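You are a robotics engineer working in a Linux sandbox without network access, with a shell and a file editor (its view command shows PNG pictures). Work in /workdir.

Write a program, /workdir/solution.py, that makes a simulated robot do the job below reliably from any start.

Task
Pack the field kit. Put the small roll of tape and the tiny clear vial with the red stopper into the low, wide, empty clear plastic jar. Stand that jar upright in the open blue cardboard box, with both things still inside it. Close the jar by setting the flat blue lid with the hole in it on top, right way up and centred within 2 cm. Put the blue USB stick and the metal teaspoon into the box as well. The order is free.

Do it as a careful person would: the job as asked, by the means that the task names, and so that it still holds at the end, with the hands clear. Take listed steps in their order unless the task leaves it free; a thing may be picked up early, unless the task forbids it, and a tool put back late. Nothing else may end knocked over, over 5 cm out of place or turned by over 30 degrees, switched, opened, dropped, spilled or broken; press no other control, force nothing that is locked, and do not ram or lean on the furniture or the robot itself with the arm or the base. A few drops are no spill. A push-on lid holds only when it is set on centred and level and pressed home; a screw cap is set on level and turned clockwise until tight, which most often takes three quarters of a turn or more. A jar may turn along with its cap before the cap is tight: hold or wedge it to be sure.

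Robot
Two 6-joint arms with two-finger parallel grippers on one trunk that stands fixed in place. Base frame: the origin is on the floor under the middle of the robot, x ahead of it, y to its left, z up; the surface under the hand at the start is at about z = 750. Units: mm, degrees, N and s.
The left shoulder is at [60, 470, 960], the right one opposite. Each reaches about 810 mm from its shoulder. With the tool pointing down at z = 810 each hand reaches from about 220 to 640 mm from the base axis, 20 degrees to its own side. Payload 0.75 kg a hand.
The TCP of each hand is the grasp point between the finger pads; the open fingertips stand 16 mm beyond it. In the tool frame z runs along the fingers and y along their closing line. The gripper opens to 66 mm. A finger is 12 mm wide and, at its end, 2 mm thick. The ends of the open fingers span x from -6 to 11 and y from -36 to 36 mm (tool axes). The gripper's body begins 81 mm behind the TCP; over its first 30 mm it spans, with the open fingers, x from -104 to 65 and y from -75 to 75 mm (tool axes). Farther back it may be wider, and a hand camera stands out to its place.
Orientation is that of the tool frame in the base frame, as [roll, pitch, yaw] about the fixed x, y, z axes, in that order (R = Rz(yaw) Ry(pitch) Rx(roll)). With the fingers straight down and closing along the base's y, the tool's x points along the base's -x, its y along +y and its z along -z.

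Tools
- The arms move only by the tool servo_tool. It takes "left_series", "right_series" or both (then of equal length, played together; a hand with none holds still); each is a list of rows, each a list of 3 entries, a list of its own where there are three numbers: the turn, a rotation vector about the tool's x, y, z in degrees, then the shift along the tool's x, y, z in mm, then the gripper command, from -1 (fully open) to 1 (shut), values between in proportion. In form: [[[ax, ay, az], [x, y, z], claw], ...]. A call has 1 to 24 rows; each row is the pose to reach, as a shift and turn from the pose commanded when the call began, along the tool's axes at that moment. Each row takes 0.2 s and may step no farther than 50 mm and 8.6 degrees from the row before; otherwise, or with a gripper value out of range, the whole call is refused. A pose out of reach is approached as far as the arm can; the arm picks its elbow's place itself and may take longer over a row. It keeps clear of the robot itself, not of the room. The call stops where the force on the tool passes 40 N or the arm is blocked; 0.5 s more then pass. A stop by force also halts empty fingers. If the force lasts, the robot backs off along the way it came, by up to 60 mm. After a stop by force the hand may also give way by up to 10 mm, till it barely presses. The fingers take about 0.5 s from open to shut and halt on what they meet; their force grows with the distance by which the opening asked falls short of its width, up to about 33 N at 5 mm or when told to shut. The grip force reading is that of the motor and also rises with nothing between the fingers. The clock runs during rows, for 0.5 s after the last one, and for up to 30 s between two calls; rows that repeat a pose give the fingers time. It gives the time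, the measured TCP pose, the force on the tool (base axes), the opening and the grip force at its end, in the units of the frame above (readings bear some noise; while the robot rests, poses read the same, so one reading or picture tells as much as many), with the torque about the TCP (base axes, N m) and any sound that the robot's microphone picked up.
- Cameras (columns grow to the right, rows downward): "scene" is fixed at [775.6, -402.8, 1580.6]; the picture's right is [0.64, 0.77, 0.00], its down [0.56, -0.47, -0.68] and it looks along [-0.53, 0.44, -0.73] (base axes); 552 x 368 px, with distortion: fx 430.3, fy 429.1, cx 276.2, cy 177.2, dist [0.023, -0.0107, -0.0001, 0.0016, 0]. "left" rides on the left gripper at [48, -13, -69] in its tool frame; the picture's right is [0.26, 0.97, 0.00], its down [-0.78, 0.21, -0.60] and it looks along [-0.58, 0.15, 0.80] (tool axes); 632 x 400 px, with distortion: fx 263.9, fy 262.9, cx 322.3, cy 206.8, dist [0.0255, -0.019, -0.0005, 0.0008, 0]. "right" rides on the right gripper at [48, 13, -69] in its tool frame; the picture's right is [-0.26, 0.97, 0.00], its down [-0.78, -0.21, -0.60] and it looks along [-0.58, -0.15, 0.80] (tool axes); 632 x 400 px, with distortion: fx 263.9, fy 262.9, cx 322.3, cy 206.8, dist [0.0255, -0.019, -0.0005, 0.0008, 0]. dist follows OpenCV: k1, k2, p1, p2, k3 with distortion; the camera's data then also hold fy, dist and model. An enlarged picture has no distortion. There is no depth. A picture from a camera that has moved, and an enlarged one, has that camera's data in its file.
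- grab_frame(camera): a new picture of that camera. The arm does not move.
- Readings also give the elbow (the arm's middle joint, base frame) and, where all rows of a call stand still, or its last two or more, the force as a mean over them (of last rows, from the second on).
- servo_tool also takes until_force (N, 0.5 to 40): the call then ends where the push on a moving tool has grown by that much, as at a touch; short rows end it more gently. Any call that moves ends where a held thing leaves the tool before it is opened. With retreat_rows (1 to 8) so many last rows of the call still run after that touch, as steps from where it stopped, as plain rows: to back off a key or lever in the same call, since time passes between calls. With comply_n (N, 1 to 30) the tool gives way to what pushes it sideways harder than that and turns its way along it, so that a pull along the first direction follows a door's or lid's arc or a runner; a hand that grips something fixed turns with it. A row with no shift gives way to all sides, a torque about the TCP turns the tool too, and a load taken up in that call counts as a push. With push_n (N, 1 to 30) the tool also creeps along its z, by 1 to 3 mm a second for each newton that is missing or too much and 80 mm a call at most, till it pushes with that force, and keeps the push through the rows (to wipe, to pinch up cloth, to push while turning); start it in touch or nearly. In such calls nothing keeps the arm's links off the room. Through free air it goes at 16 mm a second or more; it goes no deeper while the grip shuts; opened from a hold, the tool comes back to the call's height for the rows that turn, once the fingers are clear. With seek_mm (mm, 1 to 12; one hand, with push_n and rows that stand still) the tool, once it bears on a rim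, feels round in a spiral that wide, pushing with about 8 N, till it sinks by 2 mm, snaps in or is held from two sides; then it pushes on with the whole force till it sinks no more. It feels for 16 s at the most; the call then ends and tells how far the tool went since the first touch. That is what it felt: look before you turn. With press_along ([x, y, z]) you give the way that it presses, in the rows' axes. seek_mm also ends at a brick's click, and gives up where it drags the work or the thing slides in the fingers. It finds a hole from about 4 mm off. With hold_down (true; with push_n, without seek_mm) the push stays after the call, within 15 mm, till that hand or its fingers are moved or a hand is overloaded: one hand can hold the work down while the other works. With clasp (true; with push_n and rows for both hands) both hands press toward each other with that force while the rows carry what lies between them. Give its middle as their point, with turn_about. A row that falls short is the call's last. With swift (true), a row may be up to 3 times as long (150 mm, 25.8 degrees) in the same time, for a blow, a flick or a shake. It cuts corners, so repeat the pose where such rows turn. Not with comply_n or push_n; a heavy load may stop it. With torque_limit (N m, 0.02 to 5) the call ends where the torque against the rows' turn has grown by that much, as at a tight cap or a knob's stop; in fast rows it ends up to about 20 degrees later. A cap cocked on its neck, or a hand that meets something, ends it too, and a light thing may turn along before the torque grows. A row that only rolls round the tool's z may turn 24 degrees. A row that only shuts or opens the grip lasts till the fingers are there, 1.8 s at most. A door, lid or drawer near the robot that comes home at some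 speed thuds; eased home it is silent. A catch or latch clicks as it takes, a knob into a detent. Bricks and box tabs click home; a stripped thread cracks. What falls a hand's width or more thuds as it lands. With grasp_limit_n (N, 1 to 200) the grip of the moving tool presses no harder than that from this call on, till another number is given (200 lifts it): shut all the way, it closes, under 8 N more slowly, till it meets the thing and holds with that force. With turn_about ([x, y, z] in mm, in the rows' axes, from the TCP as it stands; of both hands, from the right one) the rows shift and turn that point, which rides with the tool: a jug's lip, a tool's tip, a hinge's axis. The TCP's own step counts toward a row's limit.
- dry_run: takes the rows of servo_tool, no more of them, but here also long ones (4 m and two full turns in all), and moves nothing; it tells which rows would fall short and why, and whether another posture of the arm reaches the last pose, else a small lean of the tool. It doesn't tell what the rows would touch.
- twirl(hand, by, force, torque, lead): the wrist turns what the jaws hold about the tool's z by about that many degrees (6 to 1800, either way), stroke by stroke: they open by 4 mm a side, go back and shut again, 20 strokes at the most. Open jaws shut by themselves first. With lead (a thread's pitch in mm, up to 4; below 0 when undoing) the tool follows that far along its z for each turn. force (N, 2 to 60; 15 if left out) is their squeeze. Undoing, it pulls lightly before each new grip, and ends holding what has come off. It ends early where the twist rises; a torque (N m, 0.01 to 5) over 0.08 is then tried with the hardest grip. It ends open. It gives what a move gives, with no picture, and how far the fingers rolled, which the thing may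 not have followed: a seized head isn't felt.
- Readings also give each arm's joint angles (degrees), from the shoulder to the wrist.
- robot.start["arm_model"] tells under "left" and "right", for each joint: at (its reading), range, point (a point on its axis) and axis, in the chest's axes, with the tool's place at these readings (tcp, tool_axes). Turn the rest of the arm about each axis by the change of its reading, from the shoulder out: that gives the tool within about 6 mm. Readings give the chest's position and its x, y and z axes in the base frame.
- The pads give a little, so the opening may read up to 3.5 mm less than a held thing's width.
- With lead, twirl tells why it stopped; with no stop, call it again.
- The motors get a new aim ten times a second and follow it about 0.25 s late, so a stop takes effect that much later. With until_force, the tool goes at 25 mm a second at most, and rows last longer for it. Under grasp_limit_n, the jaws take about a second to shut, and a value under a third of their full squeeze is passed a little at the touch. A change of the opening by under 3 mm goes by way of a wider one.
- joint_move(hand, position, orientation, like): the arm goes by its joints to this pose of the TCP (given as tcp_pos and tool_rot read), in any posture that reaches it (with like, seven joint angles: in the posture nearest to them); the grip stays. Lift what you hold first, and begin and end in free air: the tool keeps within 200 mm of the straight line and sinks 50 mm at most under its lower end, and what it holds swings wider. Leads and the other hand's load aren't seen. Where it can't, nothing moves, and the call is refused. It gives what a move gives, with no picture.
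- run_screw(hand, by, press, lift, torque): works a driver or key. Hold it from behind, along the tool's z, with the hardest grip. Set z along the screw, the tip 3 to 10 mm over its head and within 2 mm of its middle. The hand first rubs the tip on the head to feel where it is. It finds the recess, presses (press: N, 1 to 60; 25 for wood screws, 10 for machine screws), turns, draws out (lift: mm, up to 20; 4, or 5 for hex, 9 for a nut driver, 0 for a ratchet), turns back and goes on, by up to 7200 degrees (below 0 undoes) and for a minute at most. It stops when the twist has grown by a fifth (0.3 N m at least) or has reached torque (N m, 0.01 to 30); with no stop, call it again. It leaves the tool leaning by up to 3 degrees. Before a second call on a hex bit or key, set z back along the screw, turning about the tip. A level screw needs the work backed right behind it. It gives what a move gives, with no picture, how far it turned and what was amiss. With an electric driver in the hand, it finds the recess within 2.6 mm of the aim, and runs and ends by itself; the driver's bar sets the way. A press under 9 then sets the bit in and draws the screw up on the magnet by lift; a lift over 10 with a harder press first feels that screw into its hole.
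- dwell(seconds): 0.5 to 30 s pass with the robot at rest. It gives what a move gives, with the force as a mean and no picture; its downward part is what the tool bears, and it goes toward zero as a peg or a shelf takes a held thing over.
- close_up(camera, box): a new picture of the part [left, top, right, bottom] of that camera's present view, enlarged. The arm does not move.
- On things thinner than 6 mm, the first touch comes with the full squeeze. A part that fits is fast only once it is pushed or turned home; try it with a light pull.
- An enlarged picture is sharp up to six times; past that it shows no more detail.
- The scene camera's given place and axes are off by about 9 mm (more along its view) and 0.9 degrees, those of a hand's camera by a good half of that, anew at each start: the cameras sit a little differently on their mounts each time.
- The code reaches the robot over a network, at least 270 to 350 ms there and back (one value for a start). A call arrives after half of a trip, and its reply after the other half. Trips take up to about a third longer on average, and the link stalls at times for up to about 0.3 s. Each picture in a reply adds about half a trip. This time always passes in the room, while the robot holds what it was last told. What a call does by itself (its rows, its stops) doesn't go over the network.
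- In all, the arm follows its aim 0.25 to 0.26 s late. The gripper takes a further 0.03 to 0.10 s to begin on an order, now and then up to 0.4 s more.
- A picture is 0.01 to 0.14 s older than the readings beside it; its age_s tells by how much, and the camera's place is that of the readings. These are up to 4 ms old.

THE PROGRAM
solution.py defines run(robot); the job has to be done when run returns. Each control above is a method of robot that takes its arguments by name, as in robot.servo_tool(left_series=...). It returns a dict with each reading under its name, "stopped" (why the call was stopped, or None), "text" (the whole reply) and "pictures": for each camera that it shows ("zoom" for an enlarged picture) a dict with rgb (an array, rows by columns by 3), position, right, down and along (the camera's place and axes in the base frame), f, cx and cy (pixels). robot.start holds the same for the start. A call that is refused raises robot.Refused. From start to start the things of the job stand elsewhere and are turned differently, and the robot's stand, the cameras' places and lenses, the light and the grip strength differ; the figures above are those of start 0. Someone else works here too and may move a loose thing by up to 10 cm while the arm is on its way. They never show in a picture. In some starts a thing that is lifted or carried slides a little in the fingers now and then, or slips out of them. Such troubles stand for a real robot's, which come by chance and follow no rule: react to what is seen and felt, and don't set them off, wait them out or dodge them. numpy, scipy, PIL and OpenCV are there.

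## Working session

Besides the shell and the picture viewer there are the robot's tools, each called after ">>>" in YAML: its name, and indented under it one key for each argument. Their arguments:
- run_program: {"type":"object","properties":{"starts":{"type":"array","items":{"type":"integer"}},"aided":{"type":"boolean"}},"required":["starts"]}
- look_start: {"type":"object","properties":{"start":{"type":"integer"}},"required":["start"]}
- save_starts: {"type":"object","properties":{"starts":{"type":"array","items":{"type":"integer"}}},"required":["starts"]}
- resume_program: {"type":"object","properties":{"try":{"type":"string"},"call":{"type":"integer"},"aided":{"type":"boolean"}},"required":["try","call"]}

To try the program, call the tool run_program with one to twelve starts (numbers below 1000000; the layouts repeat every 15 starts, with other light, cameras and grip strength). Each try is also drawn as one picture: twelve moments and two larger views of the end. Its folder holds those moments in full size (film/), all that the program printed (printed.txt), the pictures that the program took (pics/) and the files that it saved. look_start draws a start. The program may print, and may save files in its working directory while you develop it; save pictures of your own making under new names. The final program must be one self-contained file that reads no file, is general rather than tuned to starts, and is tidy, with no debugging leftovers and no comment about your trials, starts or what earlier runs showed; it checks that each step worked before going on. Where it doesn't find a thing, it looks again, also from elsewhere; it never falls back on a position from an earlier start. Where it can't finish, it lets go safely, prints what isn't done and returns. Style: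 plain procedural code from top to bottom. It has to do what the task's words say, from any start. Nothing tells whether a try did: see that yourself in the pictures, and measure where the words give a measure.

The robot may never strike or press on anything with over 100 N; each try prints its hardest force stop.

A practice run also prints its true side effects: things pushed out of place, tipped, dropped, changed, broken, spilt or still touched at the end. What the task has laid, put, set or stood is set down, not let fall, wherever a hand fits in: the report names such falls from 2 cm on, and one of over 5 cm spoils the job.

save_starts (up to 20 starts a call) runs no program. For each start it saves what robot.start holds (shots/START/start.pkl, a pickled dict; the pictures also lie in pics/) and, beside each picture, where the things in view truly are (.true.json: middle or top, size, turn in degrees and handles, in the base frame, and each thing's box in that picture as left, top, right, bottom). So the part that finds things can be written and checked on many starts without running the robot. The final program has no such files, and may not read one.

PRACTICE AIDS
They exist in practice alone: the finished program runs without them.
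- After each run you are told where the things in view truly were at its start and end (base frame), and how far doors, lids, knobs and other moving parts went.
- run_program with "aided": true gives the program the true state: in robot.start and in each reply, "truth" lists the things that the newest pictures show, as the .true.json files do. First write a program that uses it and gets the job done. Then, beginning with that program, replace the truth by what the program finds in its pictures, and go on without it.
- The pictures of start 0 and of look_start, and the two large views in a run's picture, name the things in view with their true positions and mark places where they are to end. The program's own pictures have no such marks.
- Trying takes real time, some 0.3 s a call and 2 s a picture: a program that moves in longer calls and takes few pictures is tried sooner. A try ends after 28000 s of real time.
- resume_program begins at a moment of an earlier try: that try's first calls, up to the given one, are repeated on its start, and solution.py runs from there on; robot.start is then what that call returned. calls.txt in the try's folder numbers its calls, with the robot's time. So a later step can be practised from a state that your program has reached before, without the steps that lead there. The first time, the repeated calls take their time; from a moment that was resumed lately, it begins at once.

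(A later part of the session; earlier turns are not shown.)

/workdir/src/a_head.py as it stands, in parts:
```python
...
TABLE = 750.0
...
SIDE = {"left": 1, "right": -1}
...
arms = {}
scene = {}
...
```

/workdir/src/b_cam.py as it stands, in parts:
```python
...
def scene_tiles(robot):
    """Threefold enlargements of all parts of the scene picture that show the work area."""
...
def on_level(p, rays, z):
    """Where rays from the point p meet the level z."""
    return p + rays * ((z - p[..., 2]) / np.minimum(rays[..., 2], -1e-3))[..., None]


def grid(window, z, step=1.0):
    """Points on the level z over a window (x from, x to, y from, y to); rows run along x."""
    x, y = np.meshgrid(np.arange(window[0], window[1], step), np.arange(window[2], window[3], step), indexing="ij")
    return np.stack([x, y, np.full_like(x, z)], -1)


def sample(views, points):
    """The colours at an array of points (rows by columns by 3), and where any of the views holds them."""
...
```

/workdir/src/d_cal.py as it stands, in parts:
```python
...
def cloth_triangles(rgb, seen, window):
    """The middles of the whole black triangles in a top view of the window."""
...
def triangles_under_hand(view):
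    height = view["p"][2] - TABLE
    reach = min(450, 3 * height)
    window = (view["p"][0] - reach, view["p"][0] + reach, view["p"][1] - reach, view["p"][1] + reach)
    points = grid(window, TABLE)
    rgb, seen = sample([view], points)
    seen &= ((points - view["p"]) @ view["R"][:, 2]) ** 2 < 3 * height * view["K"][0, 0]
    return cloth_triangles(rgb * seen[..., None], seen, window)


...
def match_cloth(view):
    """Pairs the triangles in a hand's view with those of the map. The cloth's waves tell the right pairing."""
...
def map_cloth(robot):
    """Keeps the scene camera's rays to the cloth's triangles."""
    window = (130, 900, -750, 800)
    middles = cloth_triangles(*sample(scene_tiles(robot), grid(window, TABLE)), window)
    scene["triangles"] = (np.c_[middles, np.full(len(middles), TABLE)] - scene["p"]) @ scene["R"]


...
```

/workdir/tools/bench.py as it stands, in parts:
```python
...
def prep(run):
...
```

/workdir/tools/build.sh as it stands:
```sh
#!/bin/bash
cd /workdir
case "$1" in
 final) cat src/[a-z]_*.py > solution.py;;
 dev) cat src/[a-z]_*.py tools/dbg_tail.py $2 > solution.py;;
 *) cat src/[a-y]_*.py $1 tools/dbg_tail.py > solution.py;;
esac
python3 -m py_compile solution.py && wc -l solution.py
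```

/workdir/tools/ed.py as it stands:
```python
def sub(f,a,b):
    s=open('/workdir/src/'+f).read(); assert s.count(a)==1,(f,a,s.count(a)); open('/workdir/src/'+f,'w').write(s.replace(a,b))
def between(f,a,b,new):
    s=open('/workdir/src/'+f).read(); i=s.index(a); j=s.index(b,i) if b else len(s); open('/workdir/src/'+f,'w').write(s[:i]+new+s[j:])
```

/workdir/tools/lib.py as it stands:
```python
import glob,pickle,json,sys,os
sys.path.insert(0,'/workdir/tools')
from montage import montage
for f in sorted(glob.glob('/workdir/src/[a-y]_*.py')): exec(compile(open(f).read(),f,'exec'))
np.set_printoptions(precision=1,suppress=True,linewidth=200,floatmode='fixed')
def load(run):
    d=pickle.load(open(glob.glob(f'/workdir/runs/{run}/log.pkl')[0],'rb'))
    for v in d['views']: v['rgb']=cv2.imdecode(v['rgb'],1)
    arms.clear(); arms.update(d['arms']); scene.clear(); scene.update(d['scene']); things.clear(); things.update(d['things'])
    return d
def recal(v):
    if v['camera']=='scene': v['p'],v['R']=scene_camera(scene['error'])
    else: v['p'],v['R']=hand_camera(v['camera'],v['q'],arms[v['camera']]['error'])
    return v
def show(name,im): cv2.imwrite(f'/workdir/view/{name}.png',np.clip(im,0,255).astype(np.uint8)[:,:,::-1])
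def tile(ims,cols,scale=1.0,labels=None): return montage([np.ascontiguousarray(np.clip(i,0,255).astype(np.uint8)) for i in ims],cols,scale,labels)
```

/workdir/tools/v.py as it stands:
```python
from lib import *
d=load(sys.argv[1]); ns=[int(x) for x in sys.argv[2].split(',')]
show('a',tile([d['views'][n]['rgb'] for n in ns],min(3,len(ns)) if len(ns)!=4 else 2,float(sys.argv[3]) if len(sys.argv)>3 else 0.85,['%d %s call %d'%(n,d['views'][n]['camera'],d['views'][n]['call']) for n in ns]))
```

>>> run_program:
  starts: [88,89,90,91,92,93,94,95,96,97,98,99]

```text
start 88: the program ran to its end; ended at 207 s after 73 calls; force stops 0; side effects: none; picture: runs/021_start88/film.png
truly, at the start (base frame, mm): tape roll middle [358.0, 114.0, 759.0], turned 90.0 degrees; collecting jar middle [565.0, 182.0, 778.0], turned -90.0 degrees; small vial middle [485.0, 146.0, 757.0], turned 0.0 degrees; kit box inside top [326.0, -56.0, 752.0], turned 167.0 degrees; jar lid middle [271.0, 107.0, 757.0], turned -148.0 degrees; usb stick middle [396.0, 183.0, 754.0], turned -152.0 degrees; open kit box middle [326.0, -56.0, 776.0], turned 167.0 degrees; teaspoon middle [341.0, -252.0, 757.0], turned 157.0 degrees; foam disc middle [533.0, -14.0, 767.0], turned 83.0 degrees; filter tube middle [548.0, -16.0, 769.0], turned 83.0 degrees; filter pad middle [543.0, -15.0, 764.0], turned 84.0 degrees; quartz sand sachet middle [541.0, 49.0, 759.0]; filter tube middle [599.0, -22.0, 769.0], turned 83.0 degrees; enamel dish middle [601.0, -103.0, 756.0], turned -90.0 degrees; filter tube middle [613.0, 36.0, 769.0], turned -39.0 degrees; vial stopper middle [485.0, 171.0, 758.0], turned 0.0 degrees
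truly, at the end (base frame, mm): tape roll middle [358.0, 114.0, 759.0], turned 90.0 degrees; collecting jar middle [565.0, 182.0, 778.0], turned -90.0 degrees; small vial middle [485.0, 146.0, 757.0], turned 0.0 degrees; kit box inside top [326.0, -56.0, 752.0], turned 167.0 degrees; jar lid middle [271.0, 107.0, 757.0], turned -148.0 degrees; usb stick middle [396.0, 183.0, 754.0], turned -152.0 degrees; open kit box middle [326.0, -56.0, 776.0], turned 167.0 degrees; teaspoon middle [341.0, -252.0, 757.0], turned 157.0 degrees; sponge middle [505.0, -670.0, 766.0]; porcelain sand sachet middle [525.0, 261.0, 758.0]; small bag middle [600.0, 383.0, 753.0], turned -94.0 degrees; vial stopper middle [485.0, 171.0, 758.0], turned 0.0 degrees
The left hand's camera could not be calibrated.
Not packed: spoon, stick, jar, tape, vial, lid

start 89: the program ran to its end; ended at 667 s after 267 calls; force stops 0; side effects: none; picture: runs/021_start89/film.png
truly, at the start (base frame, mm): tape roll middle [276.0, 250.0, 759.0], turned -7.0 degrees; collecting jar middle [565.0, 182.0, 778.0], turned -90.0 degrees; small vial middle [485.0, 146.0, 757.0], turned 0.0 degrees; kit box inside top [330.0, -70.0, 752.0], turned 0.0 degrees; jar lid middle [254.0, 134.0, 757.0], turned -120.0 degrees; usb stick middle [349.0, 182.0, 754.0], turned 114.0 degrees; open kit box middle [330.0, -70.0, 776.0], turned 0.0 degrees; teaspoon middle [260.0, -322.0, 757.0], turned 42.0 degrees; porcelain sand sachet middle [525.0, 261.0, 758.0]; vial stopper middle [485.0, 171.0, 758.0], turned 0.0 degrees; foam disc middle [533.0, -14.0, 767.0], turned 83.0 degrees; filter tube middle [548.0, -16.0, 769.0], turned 83.0 degrees; filter pad middle [543.0, -15.0, 764.0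], turned 84.0 degrees; small bag middle [600.0, 383.0, 753.0], turned -94.0 degrees; granite sachet middle [637.0, 269.0, 760.0]; quartz sand sachet middle [541.0, 49.0, 759.0]
truly, at the end (base frame, mm): tape roll middle [274.0, -63.0, 765.0], turned -32.0 degrees; collecting jar middle [282.0, -58.0, 777.0], turned -129.0 degrees; small vial middle [275.0, -58.0, 778.0], turned -17.0 degrees; kit box inside top [330.0, -70.0, 752.0], turned 0.0 degrees; jar lid middle [282.0, -57.0, 804.0], turned -128.0 degrees; usb stick middle [326.0, -50.0, 756.0], turned 97.0 degrees; open kit box middle [330.0, -70.0, 776.0], turned 0.0 degrees; teaspoon middle [349.0, -81.0, 759.0], turned 25.0 degrees; sponge middle [505.0, -670.0, 766.0]; porcelain sand sachet middle [525.0, 261.0, 758.0]; small bag middle [600.0, 383.0, 753.0], turned -94.0 degrees
truly, parts that move: salt jar clasp turns from 0 (shut) to 155 (open) degrees: 155 at the start, 155 to 155 on the way, 155 at the end
p:spoon p:stick p:jar p:tape p:vial p:lid The kit is packed.

start 90: the program ran to its end; ended at 823 s after 334 calls; force stops 0; side effects: none; picture: runs/021_start90/film.png
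truly, at the start (base frame, mm): tape roll middle [248.0, 276.0, 759.0], turned 101.0 degrees; collecting jar middle [615.0, 232.0, 778.0], turned -90.0 degrees; kit box inside top [323.0, -43.0, 752.0], turned 174.0 degrees; jar lid middle [345.0, 117.0, 757.0], turned -82.0 degrees; usb stick middle [425.0, 70.0, 754.0], turned -107.0 degrees; open kit box middle [323.0, -43.0, 776.0], turned 174.0 degrees; teaspoon middle [282.0, -271.0, 757.0], turned -101.0 degrees; foam disc middle [583.0, 36.0, 767.0], turned 83.0 degrees; filter tube middle [598.0, 34.0, 769.0], turned 83.0 degrees; quartz sand sachet middle [591.0, 99.0, 759.0]; filter tube middle [649.0, 28.0, 769.0], turned 83.0 degrees; enamel dish middle [651.0, -53.0, 756.0], turned -90.0 degrees; vial stopper middle [535.0, 221.0, 758.0], turned 0.0 degrees; filter tube middle [663.0, 86.0, 769.0], turned -39.0 degrees; funnel middle [637.0, 148.0, 772.0], turned -90.0 degrees; salt jar clasp middle [709.0, -120.0, 782.0], turned to 155.0 degrees (shut 0.0, open 155.0)
truly, at the end (base frame, mm): tape roll middle [271.0, -16.0, 765.0], turned 87.0 degrees; collecting jar middle [270.0, -23.0, 777.0], turned -30.0 degrees; small vial middle [272.0, -14.0, 778.0], turned 148.0 degrees; kit box inside top [323.0, -43.0, 752.0], turned 174.0 degrees; jar lid middle [270.0, -21.0, 807.0], turned -92.0 degrees; usb stick middle [328.0, -24.0, 756.0], turned -114.0 degrees; open kit box middle [323.0, -43.0, 776.0], turned 174.0 degrees; teaspoon middle [337.0, -56.0, 759.0], turned 18.0 degrees; porcelain sand sachet middle [575.0, 311.0, 758.0]
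truly, parts that move: salt jar clasp turns from 0 (shut) to 155 (open) degrees: 155 at the start, 155 to 155 on the way, 155 at the end
s:jar s:lid s:stick p:spoon p:stick p:jar p:tape p:vial p:lid The kit is packed.

start 91: the program ran to its end; ended at 704 s after 280 calls; force stops 0; side effects: none; picture: runs/021_start91/film.png
truly, at the start (base frame, mm): tape roll middle [308.0, 304.0, 759.0], turned 21.0 degrees; collecting jar middle [615.0, 232.0, 778.0], turned -90.0 degrees; kit box inside top [349.0, 42.0, 752.0], turned -177.0 degrees; jar lid middle [357.0, 197.0, 757.0], turned -67.0 degrees; usb stick middle [470.0, 233.0, 754.0], turned -18.0 degrees; open kit box middle [349.0, 42.0, 776.0], turned -177.0 degrees; teaspoon middle [395.0, -204.0, 757.0], turned -138.0 degrees; foam disc middle [583.0, 36.0, 767.0], turned 83.0 degrees; filter tube middle [598.0, 34.0, 769.0], turned 83.0 degrees; filter pad middle [593.0, 34.0, 764.0], turned 84.0 degrees; quartz sand sachet middle [591.0, 99.0, 759.0]; vial stopper middle [535.0, 221.0, 758.0], turned 0.0 degrees; filter tube middle [649.0, 27.0, 769.0], turned 83.0 degrees; porcelain sand sachet middle [575.0, 310.0, 758.0]; enamel dish middle [650.0, -53.0, 756.0], turned -90.0 degrees; lamp head middle [655.0, 430.0, 1303.0], turned to -0.0 degrees (shut 0.0, open 45.0)
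truly, at the end (base frame, mm): tape roll middle [298.0, 53.0, 765.0], turned -9.0 degrees; collecting jar middle [308.0, 56.0, 777.0], turned 153.0 degrees; small vial middle [301.0, 55.0, 778.0], turned -102.0 degrees; kit box inside top [349.0, 42.0, 752.0], turned -177.0 degrees; jar lid middle [308.0, 55.0, 804.0], turned -89.0 degrees; usb stick middle [401.0, 32.0, 756.0], turned 28.0 degrees; open kit box middle [349.0, 42.0, 776.0], turned -177.0 degrees; teaspoon middle [370.0, 45.0, 759.0], turned 39.0 degrees; sponge middle [555.0, -620.0, 766.0]; porcelain sand sachet middle [575.0, 310.0, 758.0]
truly, parts that move: lamp head turns from 0 (shut) to 45 (open) degrees: -0 at the start, -0 to -0 on the way, -0 at the end; salt jar clasp turns from 0 (shut) to 155 (open) degrees: 155 at the start, 155 to 155 on the way, 155 at the end
p:spoon p:stick p:jar p:tape p:vial p:lid The kit is packed.

start 92: the program ran to its end; ended at 699 s after 283 calls; force stops 0; side effects: none; picture: runs/021_start92/film.png
truly, at the start (base frame, mm): tape roll middle [253.0, 366.0, 759.0], turned 81.0 degrees; collecting jar middle [565.0, 232.0, 778.0], turned -90.0 degrees; small vial middle [485.0, 196.0, 757.0], turned 0.0 degrees; kit box inside top [298.0, -40.0, 752.0], turned 111.0 degrees; jar lid middle [311.0, 156.0, 757.0], turned -130.0 degrees; usb stick middle [423.0, 148.0, 754.0], turned 91.0 degrees; open kit box middle [298.0, -40.0, 776.0], turned 111.0 degrees; teaspoon middle [285.0, -264.0, 757.0], turned -98.0 degrees; vial stopper middle [485.0, 221.0, 758.0], turned 0.0 degrees; porcelain sand sachet middle [525.0, 311.0, 758.0]; foam disc middle [533.0, 36.0, 767.0], turned 83.0 degrees; filter tube middle [548.0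, 34.0, 769.0], turned 83.0 degrees; filter pad middle [543.0, 35.0, 764.0], turned 84.0 degrees; quartz sand sachet middle [541.0, 99.0, 759.0]; funnel middle [587.0, 148.0, 772.0], turned -90.0 degrees; filter tube middle [599.0, 28.0, 769.0], turned 83.0 degrees
truly, at the end (base frame, mm): tape roll middle [271.0, 8.0, 765.0], turned 40.0 degrees; collecting jar middle [269.0, -1.0, 777.0], turned -98.0 degrees; small vial middle [271.0, 8.0, 778.0], turned -173.0 degrees; kit box inside top [298.0, -40.0, 752.0], turned 111.0 degrees; jar lid middle [269.0, -1.0, 804.0], turned -144.0 degrees; usb stick middle [341.0, -86.0, 756.0], turned -20.0 degrees; open kit box middle [298.0, -40.0, 776.0], turned 111.0 degrees; teaspoon middle [302.0, -62.0, 759.0], turned -105.0 degrees; sponge middle [505.0, -620.0, 766.0]; porcelain sand sachet middle [525.0, 311.0, 758.0]; small bag middle [600.0, 433.0, 753.0], turned -94.0 degrees
truly, parts that move: salt jar clasp turns from 0 (shut) to 155 (open) degrees: 155 at the start, 155 to 155 on the way, 155 at the end; soda jar clasp turns from 0 (shut) to 155 (open) degrees: 155 at the start, 155 to 155 on the way, 155 at the end
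p:spoon p:stick p:jar p:tape p:vial p:lid The kit is packed.

start 93: the program ran to its end; ended at 700 s after 279 calls; force stops 0; side effects: none; picture: runs/021_start93/film.png
truly, at the start (base frame, mm): tape roll middle [257.0, 348.0, 759.0], turned -74.0 degrees; collecting jar middle [615.0, 232.0, 778.0], turned -90.0 degrees; small vial middle [535.0, 196.0, 757.0], turned 0.0 degrees; kit box inside top [408.0, 16.0, 752.0], turned 87.0 degrees; jar lid middle [279.0, 107.0, 757.0], turned -9.0 degrees; usb stick middle [422.0, 232.0, 754.0], turned 173.0 degrees; open kit box middle [408.0, 16.0, 776.0], turned 87.0 degrees; teaspoon middle [298.0, -177.0, 757.0], turned -31.0 degrees; porcelain sand sachet middle [575.0, 311.0, 758.0]; vial stopper middle [535.0, 221.0, 758.0], turned 0.0 degrees; foam disc middle [583.0, 36.0, 767.0], turned 83.0 degrees; filter tube middle [598.0, 34.0, 769.0], turned 83.0 degrees; filter pad middle [593.0, 35.0, 764.0], turned 84.0 degrees; small bag middle [650.0, 433.0, 753.0], turned -94.0 degrees; quartz sand sachet middle [591.0, 99.0, 759.0]; filter tube middle [649.0, 28.0, 769.0], turned 83.0 degrees
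truly, at the end (base frame, mm): tape roll middle [404.0, 68.0, 765.0], turned -95.0 degrees; collecting jar middle [412.0, 68.0, 777.0], turned 150.0 degrees; small vial middle [408.0, 67.0, 778.0], turned -53.0 degrees; kit box inside top [408.0, 16.0, 752.0], turned 87.0 degrees; jar lid middle [412.0, 68.0, 804.0], turned 7.0 degrees; usb stick middle [386.0, 21.0, 756.0], turned 159.0 degrees; open kit box middle [408.0, 16.0, 776.0], turned 87.0 degrees; teaspoon middle [409.0, -11.0, 759.0], turned -129.0 degrees; sponge middle [555.0, -620.0, 766.0]
truly, parts that move: salt jar clasp turns from 0 (shut) to 155 (open) degrees: 155 at the start, 155 to 155 on the way, 155 at the end
p:spoon p:stick p:jar p:tape p:vial p:lid The kit is packed.

start 94: the program ran to its end; ended at 695 s after 285 calls; force stops 0; side effects: none; picture: runs/021_start94/film.png
truly, at the start (base frame, mm): tape roll middle [281.0, 307.0, 759.0], turned -116.0 degrees; collecting jar middle [565.0, 182.0, 778.0], turned -90.0 degrees; small vial middle [485.0, 146.0, 757.0], turned 0.0 degrees; kit box inside top [330.0, -70.0, 752.0], turned 0.0 degrees; jar lid middle [297.0, 131.0, 757.0], turned 49.0 degrees; usb stick middle [304.0, 43.0, 754.0], turned -159.0 degrees; open kit box middle [330.0, -70.0, 776.0], turned 0.0 degrees; teaspoon middle [368.0, -191.0, 757.0], turned 175.0 degrees; lamp head middle [605.0, 380.0, 1303.0], turned to -0.0 degrees (shut 0.0, open 45.0); foam disc middle [533.0, -14.0, 767.0], turned 83.0 degrees; filter tube middle [548.0, -16.0, 769.0], turned 83.0 degrees; filter pad middle [543.0, -16.0, 764.0], turned 84.0 degrees; quartz sand sachet middle [541.0, 49.0, 759.0]; filter tube middle [599.0, -23.0, 769.0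], turned 83.0 degrees; enamel dish middle [600.0, -103.0, 756.0], turned -90.0 degrees; porcelain sand sachet middle [525.0, 260.0, 758.0]
truly, at the end (base frame, mm): tape roll middle [276.0, -67.0, 765.0], turned -161.0 degrees; collecting jar middle [279.0, -58.0, 777.0], turned -127.0 degrees; small vial middle [279.0, -64.0, 778.0], turned -67.0 degrees; kit box inside top [330.0, -70.0, 752.0], turned 0.0 degrees; jar lid middle [280.0, -59.0, 804.0], turned 31.0 degrees; usb stick middle [388.0, -97.0, 756.0], turned -37.0 degrees; open kit box middle [330.0, -70.0, 776.0], turned 0.0 degrees; teaspoon middle [346.0, -71.0, 759.0], turned 37.0 degrees; sponge middle [505.0, -670.0, 766.0]; porcelain sand sachet middle [525.0, 260.0, 758.0]
truly, parts that move: lamp head turns from 0 (shut) to 45 (open) degrees: -0 at the start, -0 to -0 on the way, -0 at the end; salt jar clasp turns from 0 (shut) to 155 (open) degrees: 155 at the start, 155 to 155 on the way, 155 at the end
p:spoon p:stick p:jar p:tape p:vial p:lid The kit is packed.

start 95: the program ran to its end; ended at 722 s after 296 calls; force stops 0; side effects: none; picture: runs/021_start95/film.png
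truly, at the start (base frame, mm): tape roll middle [303.0, 262.0, 759.0], turned 63.0 degrees; collecting jar middle [565.0, 132.0, 778.0], turned -90.0 degrees; small vial middle [485.0, 96.0, 757.0], turned 0.0 degrees; kit box inside top [325.0, -168.0, 752.0], turned -91.0 degrees; jar lid middle [262.0, 43.0, 757.0], turned -126.0 degrees; usb stick middle [403.0, 123.0, 754.0], turned -29.0 degrees; open kit box middle [325.0, -168.0, 776.0], turned -91.0 degrees; teaspoon middle [285.0, -360.0, 757.0], turned -95.0 degrees; foam disc middle [533.0, -64.0, 767.0], turned 83.0 degrees; filter tube middle [548.0, -66.0, 769.0], turned 83.0 degrees; filter pad middle [543.0, -66.0, 764.0], turned 84.0 degrees; quartz sand sachet middle [541.0, -1.0, 759.0]; filter tube middle [599.0, -73.0, 769.0], turned 83.0 degrees; enamel dish middle [600.0, -153.0, 756.0], turned -90.0 degrees; vial stopper middle [485.0, 121.0, 758.0], turned 0.0 degrees; funnel middle [587.0, 48.0, 772.0], turned -90.0 degrees
truly, at the end (base frame, mm): tape roll middle [309.0, -117.0, 765.0], turned 105.0 degrees; collecting jar middle [316.0, -110.0, 777.0], turned -96.0 degrees; small vial middle [312.0, -117.0, 778.0], turned -19.0 degrees; kit box inside top [320.0, -168.0, 752.0], turned -92.0 degrees; jar lid middle [317.0, -109.0, 807.0], turned -137.0 degrees; usb stick middle [296.0, -186.0, 756.0], turned -125.0 degrees; open kit box middle [320.0, -168.0, 776.0], turned -92.0 degrees; teaspoon middle [314.0, -193.0, 759.0], turned -127.0 degrees; sponge middle [505.0, -720.0, 766.0]; vial stopper middle [320.0, -93.0, 778.0], turned -19.0 degrees; porcelain sand sachet middle [525.0, 210.0, 758.0]; small bag middle [600.0, 333.0, 753.0], turned -94.0 degrees
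truly, parts that move: salt jar clasp turns from 0 (shut) to 155 (open) degrees: 155 at the start, 155 to 155 on the way, 155 at the end
p:spoon p:spoon p:stick p:jar p:tape p:vial p:lid The kit is packed.

start 96: the program ran to its end; ended at 1275 s after 448 calls; force stops 2, the hardest at 40 N; side effects: none; picture: runs/021_start96/film.png
truly, at the start (base frame, mm): tape roll middle [234.0, 261.0, 759.0], turned -41.0 degrees; collecting jar middle [565.0, 132.0, 778.0], turned -90.0 degrees; small vial middle [485.0, 96.0, 757.0], turned 0.0 degrees; kit box inside top [277.0, -144.0, 752.0], turned -2.0 degrees; jar lid middle [264.0, 108.0, 757.0], turned -141.0 degrees; usb stick middle [424.0, -42.0, 754.0], turned 79.0 degrees; open kit box middle [277.0, -144.0, 776.0], turned -2.0 degrees; teaspoon middle [207.0, -314.0, 757.0], turned -66.0 degrees; sponge middle [505.0, -720.0, 766.0]
truly, at the end (base frame, mm): tape roll middle [219.0, -126.0, 765.0], turned 147.0 degrees; collecting jar middle [219.0, -120.0, 777.0], turned -128.0 degrees; kit box inside top [277.0, -144.0, 752.0], turned -2.0 degrees; jar lid middle [219.0, -118.0, 809.0], turned -147.0 degrees; usb stick middle [281.0, -124.0, 756.0], turned 70.0 degrees; open kit box middle [277.0, -144.0, 776.0], turned -2.0 degrees; teaspoon middle [297.0, -155.0, 759.0], turned 22.0 degrees; sponge middle [505.0, -720.0, 766.0]; porcelain sand sachet middle [525.0, 211.0, 758.0]
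truly, parts that move: lamp button slides from 0 (shut) to 3 (open) mm: -0 at the start, -0 to -0 on the way, -0 at the end; salt jar clasp turns from 0 (shut) to 155 (open) degrees: 155 at the start, 155 to 155 on the way, 155 at the end
s:spoon p:spoon p:stick p:jar p:tape p:vial !! 318 stopped in row 4 (left hand): the force 
!! 321 stopped in row 11 (left hand): the force
p:lid p:lid p:lid s:lid The kit is packed.

start 97: the program ran to its end; ended at 983 s after 363 calls; force stops 0; side effects: none; picture: runs/021_start97/film.png
truly, at the start (base frame, mm): tape roll middle [277.0, 331.0, 759.0], turned -70.0 degrees; collecting jar middle [565.0, 182.0, 778.0], turned -90.0 degrees; small vial middle [485.0, 146.0, 757.0], turned 0.0 degrees; kit box inside top [341.0, -72.0, 752.0], turned -163.0 degrees; jar lid middle [333.0, 92.0, 757.0], turned -17.0 degrees; usb stick middle [393.0, 181.0, 754.0], turned 21.0 degrees; open kit box middle [341.0, -72.0, 776.0], turned -163.0 degrees; teaspoon middle [319.0, -220.0, 757.0], turned -155.0 degrees; foam disc middle [533.0, -14.0, 767.0], turned 83.0 degrees; filter tube middle [548.0, -16.0, 769.0], turned 83.0 degrees; filter pad middle [543.0, -15.0, 764.0], turned 84.0 degrees; quartz sand sachet middle [541.0, 49.0, 759.0]; filter tube middle [599.0, -22.0, 769.0], turned 83.0 degrees; enamel dish middle [601.0, -103.0, 756.0], turned -90.0 degrees; vial stopper middle [485.0, 171.0, 758.0], turned 0.0 degrees; filter tube middle [613.0, 36.0, 769.0], turned -39.0 degrees
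truly, at the end (base frame, mm): tape roll middle [287.0, -85.0, 765.0], turned -37.0 degrees; collecting jar middle [287.0, -76.0, 777.0], turned -109.0 degrees; small vial middle [287.0, -86.0, 778.0], turned -18.0 degrees; kit box inside top [341.0, -72.0, 752.0], turned -163.0 degrees; jar lid middle [287.0, -77.0, 804.0], turned -22.0 degrees; usb stick middle [332.0, -58.0, 756.0], turned 114.0 degrees; open kit box middle [341.0, -72.0, 776.0], turned -163.0 degrees; teaspoon middle [362.0, -79.0, 759.0], turned 41.0 degrees; sponge middle [505.0, -670.0, 766.0]
truly, parts that move: salt jar clasp turns from 0 (shut) to 155 (open) degrees: 155 at the start, 155 to 155 on the way, 155 at the end
s:spoon p:spoon p:stick p:jar p:tape p:vial p:lid The kit is packed.

start 98: the program ran to its end; ended at 1007 s after 408 calls; force stops 0; side effects: none; picture: runs/021_start98/film.png
truly, at the start (base frame, mm): tape roll middle [420.0, 253.0, 759.0], turned 133.0 degrees; collecting jar middle [615.0, 132.0, 778.0], turned -90.0 degrees; small vial middle [535.0, 96.0, 757.0], turned 0.0 degrees; kit box inside top [401.0, -88.0, 752.0], turned 2.0 degrees; jar lid middle [266.0, 40.0, 757.0], turned -22.0 degrees; usb stick middle [466.0, 68.0, 754.0], turned 92.0 degrees; open kit box middle [401.0, -88.0, 776.0], turned 2.0 degrees; teaspoon middle [427.0, -276.0, 757.0], turned 126.0 degrees; vial stopper middle [535.0, 121.0, 758.0], turned 0.0 degrees; porcelain sand sachet middle [575.0, 210.0, 758.0]; quartz sand sachet middle [591.0, -1.0, 759.0]; funnel middle [637.0, 48.0, 772.0], turned -90.0 degrees; foam disc middle [583.0, -64.0, 767.0], turned 83.0 degrees; filter tube middle [598.0, -66.0, 769.0], turned 83.0 degrees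; small bag middle [650.0, 333.0, 753.0], turned -94.0 degrees; granite sachet middle [687.0, 219.0, 760.0]
truly, at the end (base frame, mm): tape roll middle [359.0, -73.0, 765.0], turned -50.0 degrees; collecting jar middle [349.0, -74.0, 777.0], turned 177.0 degrees; small vial middle [351.0, -72.0, 778.0], turned 66.0 degrees; kit box inside top [400.0, -90.0, 752.0], turned 1.0 degrees; jar lid middle [350.0, -74.0, 804.0], turned -37.0 degrees; usb stick middle [462.0, -110.0, 756.0], turned -35.0 degrees; open kit box middle [400.0, -90.0, 776.0], turned 1.0 degrees; teaspoon middle [420.0, -89.0, 759.0], turned 40.0 degrees
truly, parts that move: salt jar clasp turns from 0 (shut) to 155 (open) degrees: 155 at the start, 155 to 155 on the way, 155 at the end
p:spoon p:spoon p:spoon s:spoon p:stick p:stick p:jar p:tape p:vial p:vial s:vial p:lid The kit is packed.

start 99: the program ran to its end; ended at 739 s after 302 calls; force stops 0; side effects: none; picture: runs/021_start99/film.png
truly, at the start (base frame, mm): tape roll middle [263.0, 331.0, 759.0], turned 179.0 degrees; collecting jar middle [565.0, 182.0, 778.0], turned -90.0 degrees; small vial middle [485.0, 146.0, 757.0], turned 0.0 degrees; kit box inside top [315.0, -61.0, 752.0], turned -8.0 degrees; jar lid middle [367.0, 106.0, 757.0], turned 129.0 degrees; usb stick middle [368.0, 206.0, 754.0], turned 103.0 degrees; open kit box middle [315.0, -61.0, 776.0], turned -8.0 degrees; teaspoon middle [252.0, -300.0, 757.0], turned -26.0 degrees; foam disc middle [533.0, -14.0, 767.0], turned 83.0 degrees; filter tube middle [548.0, -16.0, 769.0], turned 83.0 degrees; filter pad middle [543.0, -16.0, 764.0], turned 84.0 degrees; vial stopper middle [485.0, 171.0, 758.0], turned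 0.0 degrees; quartz sand sachet middle [541.0, 49.0, 759.0]; filter tube middle [599.0, -23.0, 769.0], turned 83.0 degrees; porcelain sand sachet middle [525.0, 260.0, 758.0]; enamel dish middle [600.0, -103.0, 756.0], turned -90.0 degrees
truly, at the end (base frame, mm): tape roll middle [265.0, -43.0, 765.0], turned 139.0 degrees; collecting jar middle [273.0, -43.0, 777.0], turned -126.0 degrees; small vial middle [266.0, -44.0, 778.0], turned -78.0 degrees; kit box inside top [315.0, -61.0, 752.0], turned -8.0 degrees; jar lid middle [271.0, -43.0, 807.0], turned 112.0 degrees; usb stick middle [321.0, -44.0, 756.0], turned -115.0 degrees; open kit box middle [315.0, -61.0, 776.0], turned -8.0 degrees; teaspoon middle [335.0, -74.0, 759.0], turned 19.0 degrees; sponge middle [505.0, -670.0, 766.0]; porcelain sand sachet middle [525.0, 260.0, 758.0]; small bag middle [600.0, 383.0, 753.0], turned -94.0 degrees
truly, parts that move: salt jar clasp turns from 0 (shut) to 155 (open) degrees: 155 at the start, 155 to 155 on the way, 155 at the end
p:spoon p:stick p:jar p:tape p:vial p:lid The kit is packed.
```

```bash
cd /workdir/tools && cat > t51.py <<'EOF'
from bench import *
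d=prep(sys.argv[1]); print(scene['p'], len(scene['triangles']), len(scene['pairs']), scene['error'], arms['left']['error'])
p,R=scene['p'],scene['R']
tri=on_level(p,scene['triangles']@R.T,TABLE)
window=(130,900,-750,800)
tiles=[v for v in d['views'] if 'map_cloth' in v['stack']]
rgb,seen=sample(tiles,grid(window,TABLE)); im=rgb.copy()
for x,y,_ in tri: cv2.circle(im,(int(y-window[2]),int(x-window[0])),4,(255,0,0),-1)
top=cv2.resize(im,None,fx=0.7,fy=0.7,interpolation=cv2.INTER_AREA)
hv=[v for v in d['views'] if v['camera']!='scene']
low=tile([scene['view']['rgb']]+[v['rgb'] for v in hv[:2]],3,0.57)
W=max(top.shape[1],low.shape[1]); pad=lambda a: np.pad(a,((0,0),(0,W-a.shape[1]),(0,0)))
show('a',np.vstack([pad(top),pad(low)]))
for v in hv[:11]: print(v['n'],len(triangles_under_hand(v)),match_cloth(v) is not None)
EOF
python3 t51.py 021_start88; sed -n '/> pack vial/,$p' ../runs/021_start96/trace.txt | cut -c1-150
```

```text
[ 796.2 -163.6 1582.2] 270 0 [0.0 0.0 0.0 0.0 0.0 0.0] [ 0.0  0.0  0.0  0.0  0.0  0.0  0.0  0.0  0.0  0.0  0.0 -1.0 -2.0  7.2  0.0  0.0  0.0]
7 0 False
8 0 False
9 1 False
10 0 False
11 0 False
12 1 False
13 0 False
14 0 False
15 0 False
16 0 False
17 1 False
> pack vial call 317
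 plan vial = cost 13 left lean 10 tip 0 y90 
 !! stopped 318 servo_tool stopped in row 4 (left hand): the force on the tool passed its limit at 40 N (the readings are from after the stop); the co
 sighted vial = None  v103
 !! stopped 321 servo_tool stopped in row 11 (left hand): the force on the tool passed its limit at 40 N (the readings are from after the stop); the c
 sighted vial = None  v104
 sighted vial = 1.02 [488.5  98.8 753.0] y90 d[ 0.0 -4.0  0.0] v105
 lower left = True w27.8 miss[-1.2  1.2 -1.9]
 sighted vial = 1.02 [489.2  99.0 753.0] y90 d[0.8 0.2 0.0] v106
 lower left = True w27.8 miss[-0.2 -0.7  1.4]
 pick_up vial left = True w7.8
 best_end left = [ 224.5 -118.2  778.0] y108 
 sighted jar = 0.70 [ 221.5 -118.7  752.0] y0 d[-1.0  1.5  0.0] v108
 sighted vial = 0.85 [ 223.7 -115.6  825.5] y109 d[0.5 1.2 0.0] v109
 lower left = True w7.8 miss[0.2 0.0 1.4]
 let_go left = None w65.6
 take_home left = True 
 sighted jar = 0.54 [ 222.3 -119.7  752.0] y0 d[ 0.8 -1.0  0.0] v111
 sighted vial = 0.89 [ 229.5 -126.5  756.0] y109 d[  5.8  -9.7 -23.4] v111
> pack lid call 363
 plan lid = cost 2 right lean 10 tip 0 y70 
 sighted lid = 0.99 [267.8 108.0 750.0] y0 d[-0.8  0.8  0.0] v112
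 lower right = True w53.7 miss[-1.4 -1.5 -1.4]
 sighted lid = None  v113
 pick_up lid right = False w65.7
> pack lid call 386
 plan lid = cost 2 right lean 10 tip 0 y70 
 sighted lid = None  v114
 sighted lid = None  v115
 sighted lid = None  v116
 sighted lid = None  v117
 forget lid = None 
 pick_up lid right = False w65.7
> pack lid call 401
 > search lid call 401
  sighted_anywhere lid = 0.93 [319.0  30.5 750.0] y0 
 search lid = True 
 plan lid = cost 0 right lean 0 tip 0 y60 
 sighted lid = 0.99 [318.8  31.0 750.0] y0 d[-0.2  0.5  0.0] v125
 lower right = True w54.2 miss[-1.8 -0.8 -1.2]
 sighted lid = 0.98 [318.8  31.2 750.0] y0 d[0.0 0.2 0.0] v126
 lower right = True w54.2 miss[-1.1  0.6 -0.3]
 pick_up lid right = True w31.1
 best_end right = [ 222.3 -119.7  801.0] y60 
 sighted jar = 0.59 [ 221.8 -118.7  752.0] y0 d[-0.5  1.0  0.0] v128
 sighted lid = 0.83 [ 222.5 -115.8  830.1] y0 d[-0.5 -0.2  0.0] v129
 lower right = True w31.1 miss[0.3 1.5 0.7]
 let_go right = None w65.9
 take_home right = True 
 sighted lid = 0.89 [ 222.6 -117.4  801.0] y0 d[ 0.5 -0.3 -0.7] v131
```

View /workdir/view/a.png

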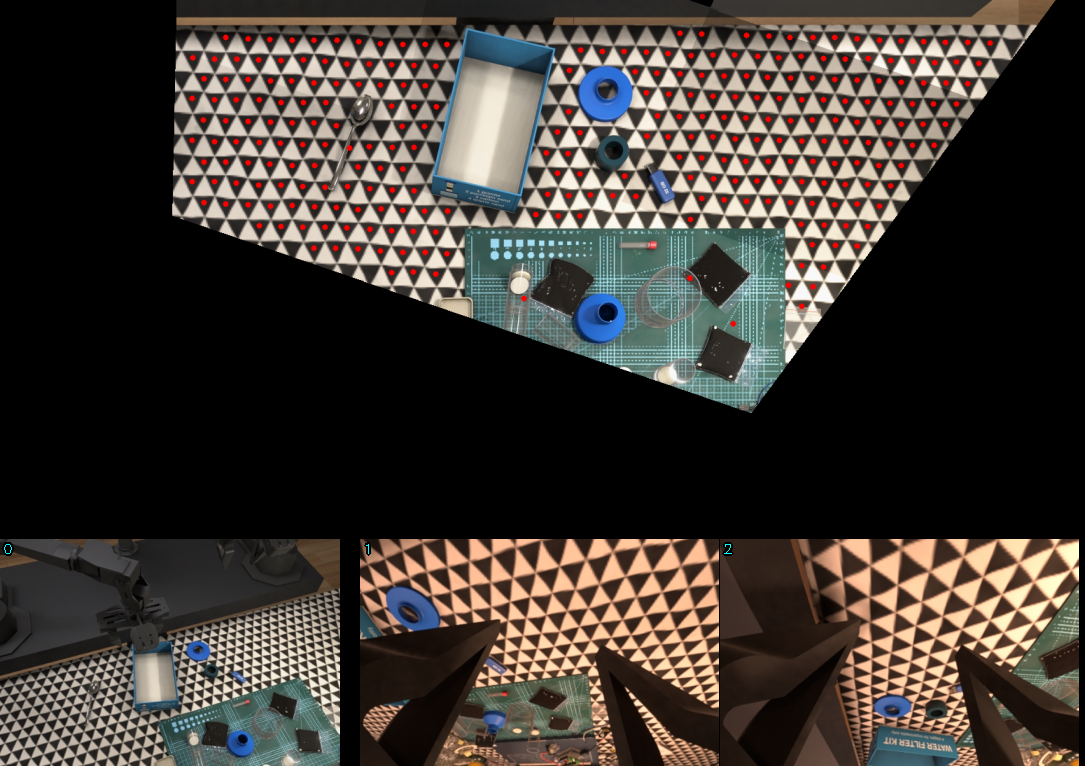

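```bash
cd /workdir/tools && cat > e1_tmp.py <<'EOF'
from ed import *
sub('d_cal.py','''    return cloth_triangles(rgb * seen[..., None], seen, window)''','''    return cloth_triangles(rgb * seen[..., None] / scene["casts"][view["camera"]], seen, window)''')
sub('d_cal.py','''    middles = cloth_triangles(*sample(scene_tiles(robot), grid(window, TABLE)), window)
''','''    rgb, seen = sample(scene_tiles(robot), grid(window, TABLE))
    middles = cloth_triangles(rgb / scene["casts"]["scene"], seen, window)
''')
EOF
python3 e1_tmp.py && rm e1_tmp.py && cat > t52.py <<'EOF'
from bench import *
from multiprocessing import Pool
def one(r):
    d=load(r[8:]); o=r[8:]
    tiles=[v for v in d['views'] if 'map_cloth' in v['stack']]; window=(130,900,-750,800)
    rgb,seen=sample(tiles,grid(window,TABLE)); n=len(cloth_triangles(rgb/scene['casts']['scene'],seen,window))
    o+=' S%s %d>%d w%d'%((100*scene['casts']['scene']).round().astype(int),len(scene['triangles']),n,np.percentile(tiles[0]['rgb'].mean(2),92))
    for h in SIDE:
        hv=[v for v in d['views'] if v['camera']==h and 'calibrate' in v['stack']][:7]
        if not hv: continue
        ms=[match_cloth(v) for v in hv]
        o+=' | %s w%d %d>%d tri %d'%((100*scene['casts'][h]).round().astype(int),np.percentile(hv[0]['rgb'].mean(2),92),sum(p['hand']==h for p in scene['pairs']),sum(m is not None for m in ms),np.median([len(m['rays']) if m else 0 for m in ms]))
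    return o
if __name__=='__main__':
    cv2.setNumThreads(1)
    with Pool(4) as p:
        for o in p.imap(one,sorted(glob.glob('../runs/02[01]_*'))): print(o,flush=True)
EOF
nproc; timeout 570 python3 t52.py; python3 v.py 021_start96 108,111,128,131 0.8
```

```text
2
020_start74 S[106 100  94] 444>445 w117 | [105 102  93] w207 7>7 tri 50 | [109  99  92] w189 6>5 tri 74
020_start76 S[104 101  95] 489>487 w219 | [101 102  97] w208 6>7 tri 53 | [105 100  94] w203 7>7 tri 67
020_start77 S[104 101  95] 507>502 w187 | [104 101  95] w201 7>7 tri 59 | [107 101  92] w224 7>7 tri 64
020_start79 S[101 101  98] 367>368 w181 | [104 104  93] w233 6>7 tri 25 | [106 102  92] w198 7>7 tri 67
020_start80 S[104 100  95] 334>333 w241 | [102 103  95] w194 7>7 tri 61 | [105 101  95] w190 7>7 tri 47
020_start81 S[108  98  94] 358>356 w207 | [104 102  95] w226 7>7 tri 65 | [100  99 101] w227 7>7 tri 69
020_start82 S[105 100  95] 374>373 w126 | [104 101  95] w204 7>7 tri 73 | [102 100  97] w188 7>7 tri 63
020_start83 S[105 102  93] 330>323 w151 | [104 102  94] w247 7>7 tri 64 | [104 102  94] w230 7>7 tri 52
020_start84 S[109 100  91] 274>276 w110 | [101 101  98] w217 7>6 tri 57 | [103 102  95] w186 6>6 tri 51
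020_start85 S[106 101  93] 424>427 w208 | [106 102  93] w227 7>7 tri 31 | [105 101  94] w216 6>7 tri 65
020_start86 S[104 101  95] 319>319 w123 | [106 101  93] w195 6>6 tri 58 | [106 100  93] w168 7>7 tri 57
020_start87 S[108 100  92] 382>382 w200 | [104 101  95] w240 7>7 tri 57 | [104 100  96] w220 7>7 tri 39
021_start88 S[106 101  93] 270>268 w141 | [119 100  81] w204 0>7 tri 56
021_start89 S[102 101  97] 258>257 w139 | [106 100  94] w245 7>7 tri 49 | [109  99  92] w188 6>5 tri 48
021_start90 S[102 100  98] 508>508 w224 | [103 103  94] w224 7>7 tri 69 | [101 101  98] w181 7>7 tri 66
021_start91 S[109 100  91] 407>409 w185 | [107 100  94] w224 6>7 tri 35 | [106 100  94] w218 7>7 tri 60
021_start92 S[110  99  92] 385>382 w118 | [106 100  94] w218 7>7 tri 55 | [103 101  96] w186 7>7 tri 47
021_start93 S[103 102  95] 450>448 w226 | [102 101  97] w216 7>7 tri 47 | [106 101  93] w209 7>7 tri 65
021_start94 S[103 100  97] 308>309 w226 | [102 101  96] w234 7>7 tri 56 | [105 100  95] w187 7>6 tri 58
021_start95 S[106 100  94] 335>334 w177 | [ 98 103  99] w245 7>7 tri 68 | [100 102  97] w168 7>7 tri 40
021_start96 S[102 100  98] 420>419 w119 | [103 103  94] w247 7>7 tri 76 | [102 100  99] w168 7>7 tri 47
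021_start97 S[106  99  96] 462>458 w195 | [103 100  97] w232 7>7 tri 39 | [101 101  98] w166 7>7 tri 48
021_start98 S[105 100  95] 396>391 w111 | [107 102  92] w199 7>7 tri 76 | [105 100  95] w188 7>7 tri 55
021_start99 S[103 100  98] 329>327 w177 | [104 100  96] w211 6>6 tri 54 | [ 98 100 101] w200 7>7 tri 53
```

View /workdir/view/a.png

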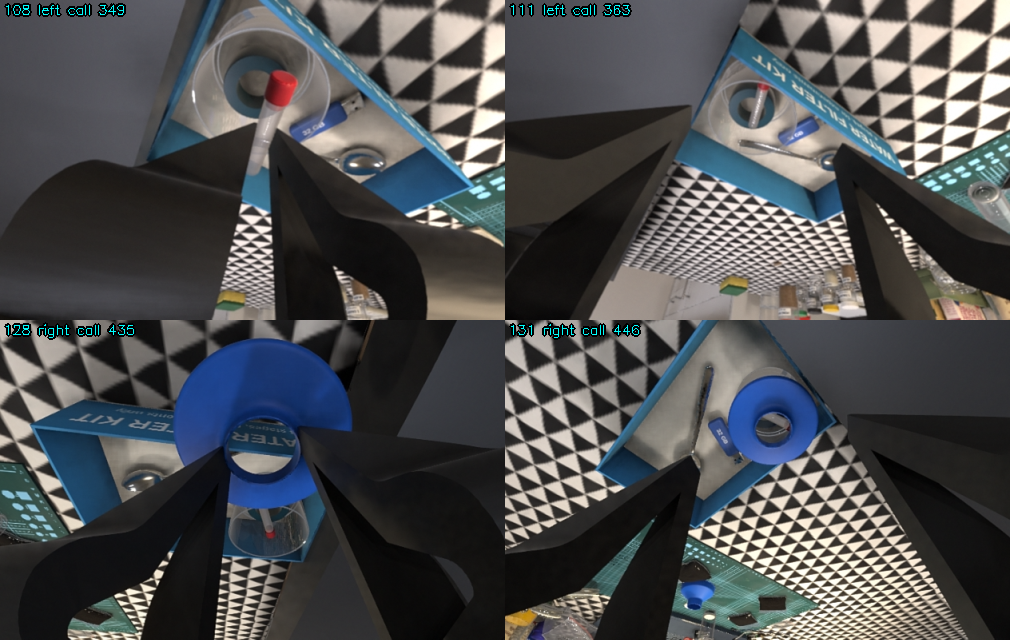

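```bash
cd /workdir && grep -n "casts" src/*.py && tools/build.sh dev tools/trace.py && ls shots | tr '\n' ' ' && ls shots/0 shots/0/pics
```

```text
src/d_cal.py:31:    return cloth_triangles(rgb * seen[..., None] / scene["casts"][view["camera"]], seen, window)
src/d_cal.py:139:    middles = cloth_triangles(rgb / scene["casts"]["scene"], seen, window)
src/f_find.py:13:    rgb = view["rgb"].astype(np.float32) / scene["casts"][view["camera"]]
src/y_begin.py:5:    scene["casts"] = {camera: colour_cast(picture) for camera, picture in robot.start["pictures"].items()}
1634 solution.py
0 1 10 11 12 13 14 2 3 4 5 6 7 8 9 shots/0:
pics
start.pkl

shots/0/pics:
000_left.json
000_left.png
000_left.true.json
000_right.json
000_right.png
000_right.true.json
000_scene.json
000_scene.png
000_scene.true.json
```

>>> save_starts:
  starts: [200,201,202,203,204,205,206,207,208,209,210,211,212,213,214,215,216,217,218,219]

```text
shots/200: start.pkl, pics/000_scene.true.json, pics/000_right.true.json, pics/000_left.true.json
shots/201: start.pkl, pics/000_scene.true.json, pics/000_right.true.json, pics/000_left.true.json
shots/202: start.pkl, pics/000_scene.true.json, pics/000_right.true.json, pics/000_left.true.json
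shots/203: start.pkl, pics/000_scene.true.json, pics/000_right.true.json, pics/000_left.true.json
shots/204: start.pkl, pics/000_scene.true.json, pics/000_right.true.json, pics/000_left.true.json
shots/205: start.pkl, pics/000_scene.true.json, pics/000_right.true.json, pics/000_left.true.json
shots/206: start.pkl, pics/000_scene.true.json, pics/000_right.true.json, pics/000_left.true.json
shots/207: start.pkl, pics/000_scene.true.json, pics/000_right.true.json, pics/000_left.true.json
shots/208: start.pkl, pics/000_scene.true.json, pics/000_right.true.json, pics/000_left.true.json
shots/209: start.pkl, pics/000_scene.true.json, pics/000_right.true.json, pics/000_left.true.json
shots/210: start.pkl, pics/000_scene.true.json, pics/000_right.true.json, pics/000_left.true.json
shots/211: start.pkl, pics/000_scene.true.json, pics/000_right.true.json, pics/000_left.true.json
shots/212: start.pkl, pics/000_scene.true.json, pics/000_right.true.json, pics/000_left.true.json
shots/213: start.pkl, pics/000_scene.true.json, pics/000_right.true.json, pics/000_left.true.json
shots/214: start.pkl, pics/000_scene.true.json, pics/000_right.true.json, pics/000_left.true.json
shots/215: start.pkl, pics/000_scene.true.json, pics/000_right.true.json, pics/000_left.true.json
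shots/216: start.pkl, pics/000_scene.true.json, pics/000_right.true.json, pics/000_left.true.json
shots/217: start.pkl, pics/000_scene.true.json, pics/000_right.true.json, pics/000_left.true.json
shots/218: start.pkl, pics/000_scene.true.json, pics/000_right.true.json, pics/000_left.true.json
shots/219: start.pkl, pics/000_scene.true.json, pics/000_right.true.json, pics/000_left.true.json
```

>>> save_starts:
  starts: [220,221,222,223,224,225,226,227,228,229,230,231,232,233,234,235,236,237,238,239]

```text
shots/220: start.pkl, pics/000_scene.true.json, pics/000_right.true.json, pics/000_left.true.json
shots/221: start.pkl, pics/000_scene.true.json, pics/000_right.true.json, pics/000_left.true.json
shots/222: start.pkl, pics/000_scene.true.json, pics/000_right.true.json, pics/000_left.true.json
shots/223: start.pkl, pics/000_scene.true.json, pics/000_right.true.json, pics/000_left.true.json
shots/224: start.pkl, pics/000_scene.true.json, pics/000_right.true.json, pics/000_left.true.json
shots/225: start.pkl, pics/000_scene.true.json, pics/000_right.true.json, pics/000_left.true.json
shots/226: start.pkl, pics/000_scene.true.json, pics/000_right.true.json, pics/000_left.true.json
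shots/227: start.pkl, pics/000_scene.true.json, pics/000_right.true.json, pics/000_left.true.json
shots/228: start.pkl, pics/000_scene.true.json, pics/000_right.true.json, pics/000_left.true.json
shots/229: start.pkl, pics/000_scene.true.json, pics/000_right.true.json, pics/000_left.true.json
shots/230: start.pkl, pics/000_scene.true.json, pics/000_right.true.json, pics/000_left.true.json
shots/231: start.pkl, pics/000_scene.true.json, pics/000_right.true.json, pics/000_left.true.json
shots/232: start.pkl, pics/000_scene.true.json, pics/000_right.true.json, pics/000_left.true.json
shots/233: start.pkl, pics/000_scene.true.json, pics/000_right.true.json, pics/000_left.true.json
shots/234: start.pkl, pics/000_scene.true.json, pics/000_right.true.json, pics/000_left.true.json
shots/235: start.pkl, pics/000_scene.true.json, pics/000_right.true.json, pics/000_left.true.json
shots/236: start.pkl, pics/000_scene.true.json, pics/000_right.true.json, pics/000_left.true.json
shots/237: start.pkl, pics/000_scene.true.json, pics/000_right.true.json, pics/000_left.true.json
shots/238: start.pkl, pics/000_scene.true.json, pics/000_right.true.json, pics/000_left.true.json
shots/239: start.pkl, pics/000_scene.true.json, pics/000_right.true.json, pics/000_left.true.json
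```

>>> save_starts:
  starts: [240,241,242,243,244,245,246,247,248,249,250,251,252,253,254,255,256,257,258,259]

```text
shots/240: start.pkl, pics/000_scene.true.json, pics/000_right.true.json, pics/000_left.true.json
shots/241: start.pkl, pics/000_scene.true.json, pics/000_right.true.json, pics/000_left.true.json
shots/242: start.pkl, pics/000_scene.true.json, pics/000_right.true.json, pics/000_left.true.json
shots/243: start.pkl, pics/000_scene.true.json, pics/000_right.true.json, pics/000_left.true.json
shots/244: start.pkl, pics/000_scene.true.json, pics/000_right.true.json, pics/000_left.true.json
shots/245: start.pkl, pics/000_scene.true.json, pics/000_right.true.json, pics/000_left.true.json
shots/246: start.pkl, pics/000_scene.true.json, pics/000_right.true.json, pics/000_left.true.json
shots/247: start.pkl, pics/000_scene.true.json, pics/000_right.true.json, pics/000_left.true.json
shots/248: start.pkl, pics/000_scene.true.json, pics/000_right.true.json, pics/000_left.true.json
shots/249: start.pkl, pics/000_scene.true.json, pics/000_right.true.json, pics/000_left.true.json
shots/250: start.pkl, pics/000_scene.true.json, pics/000_right.true.json, pics/000_left.true.json
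shots/251: start.pkl, pics/000_scene.true.json, pics/000_right.true.json, pics/000_left.true.json
shots/252: start.pkl, pics/000_scene.true.json, pics/000_right.true.json, pics/000_left.true.json
shots/253: start.pkl, pics/000_scene.true.json, pics/000_right.true.json, pics/000_left.true.json
shots/254: start.pkl, pics/000_scene.true.json, pics/000_right.true.json, pics/000_left.true.json
shots/255: start.pkl, pics/000_scene.true.json, pics/000_right.true.json, pics/000_left.true.json
shots/256: start.pkl, pics/000_scene.true.json, pics/000_right.true.json, pics/000_left.true.json
shots/257: start.pkl, pics/000_scene.true.json, pics/000_right.true.json, pics/000_left.true.json
shots/258: start.pkl, pics/000_scene.true.json, pics/000_right.true.json, pics/000_left.true.json
shots/259: start.pkl, pics/000_scene.true.json, pics/000_right.true.json, pics/000_left.true.json
```

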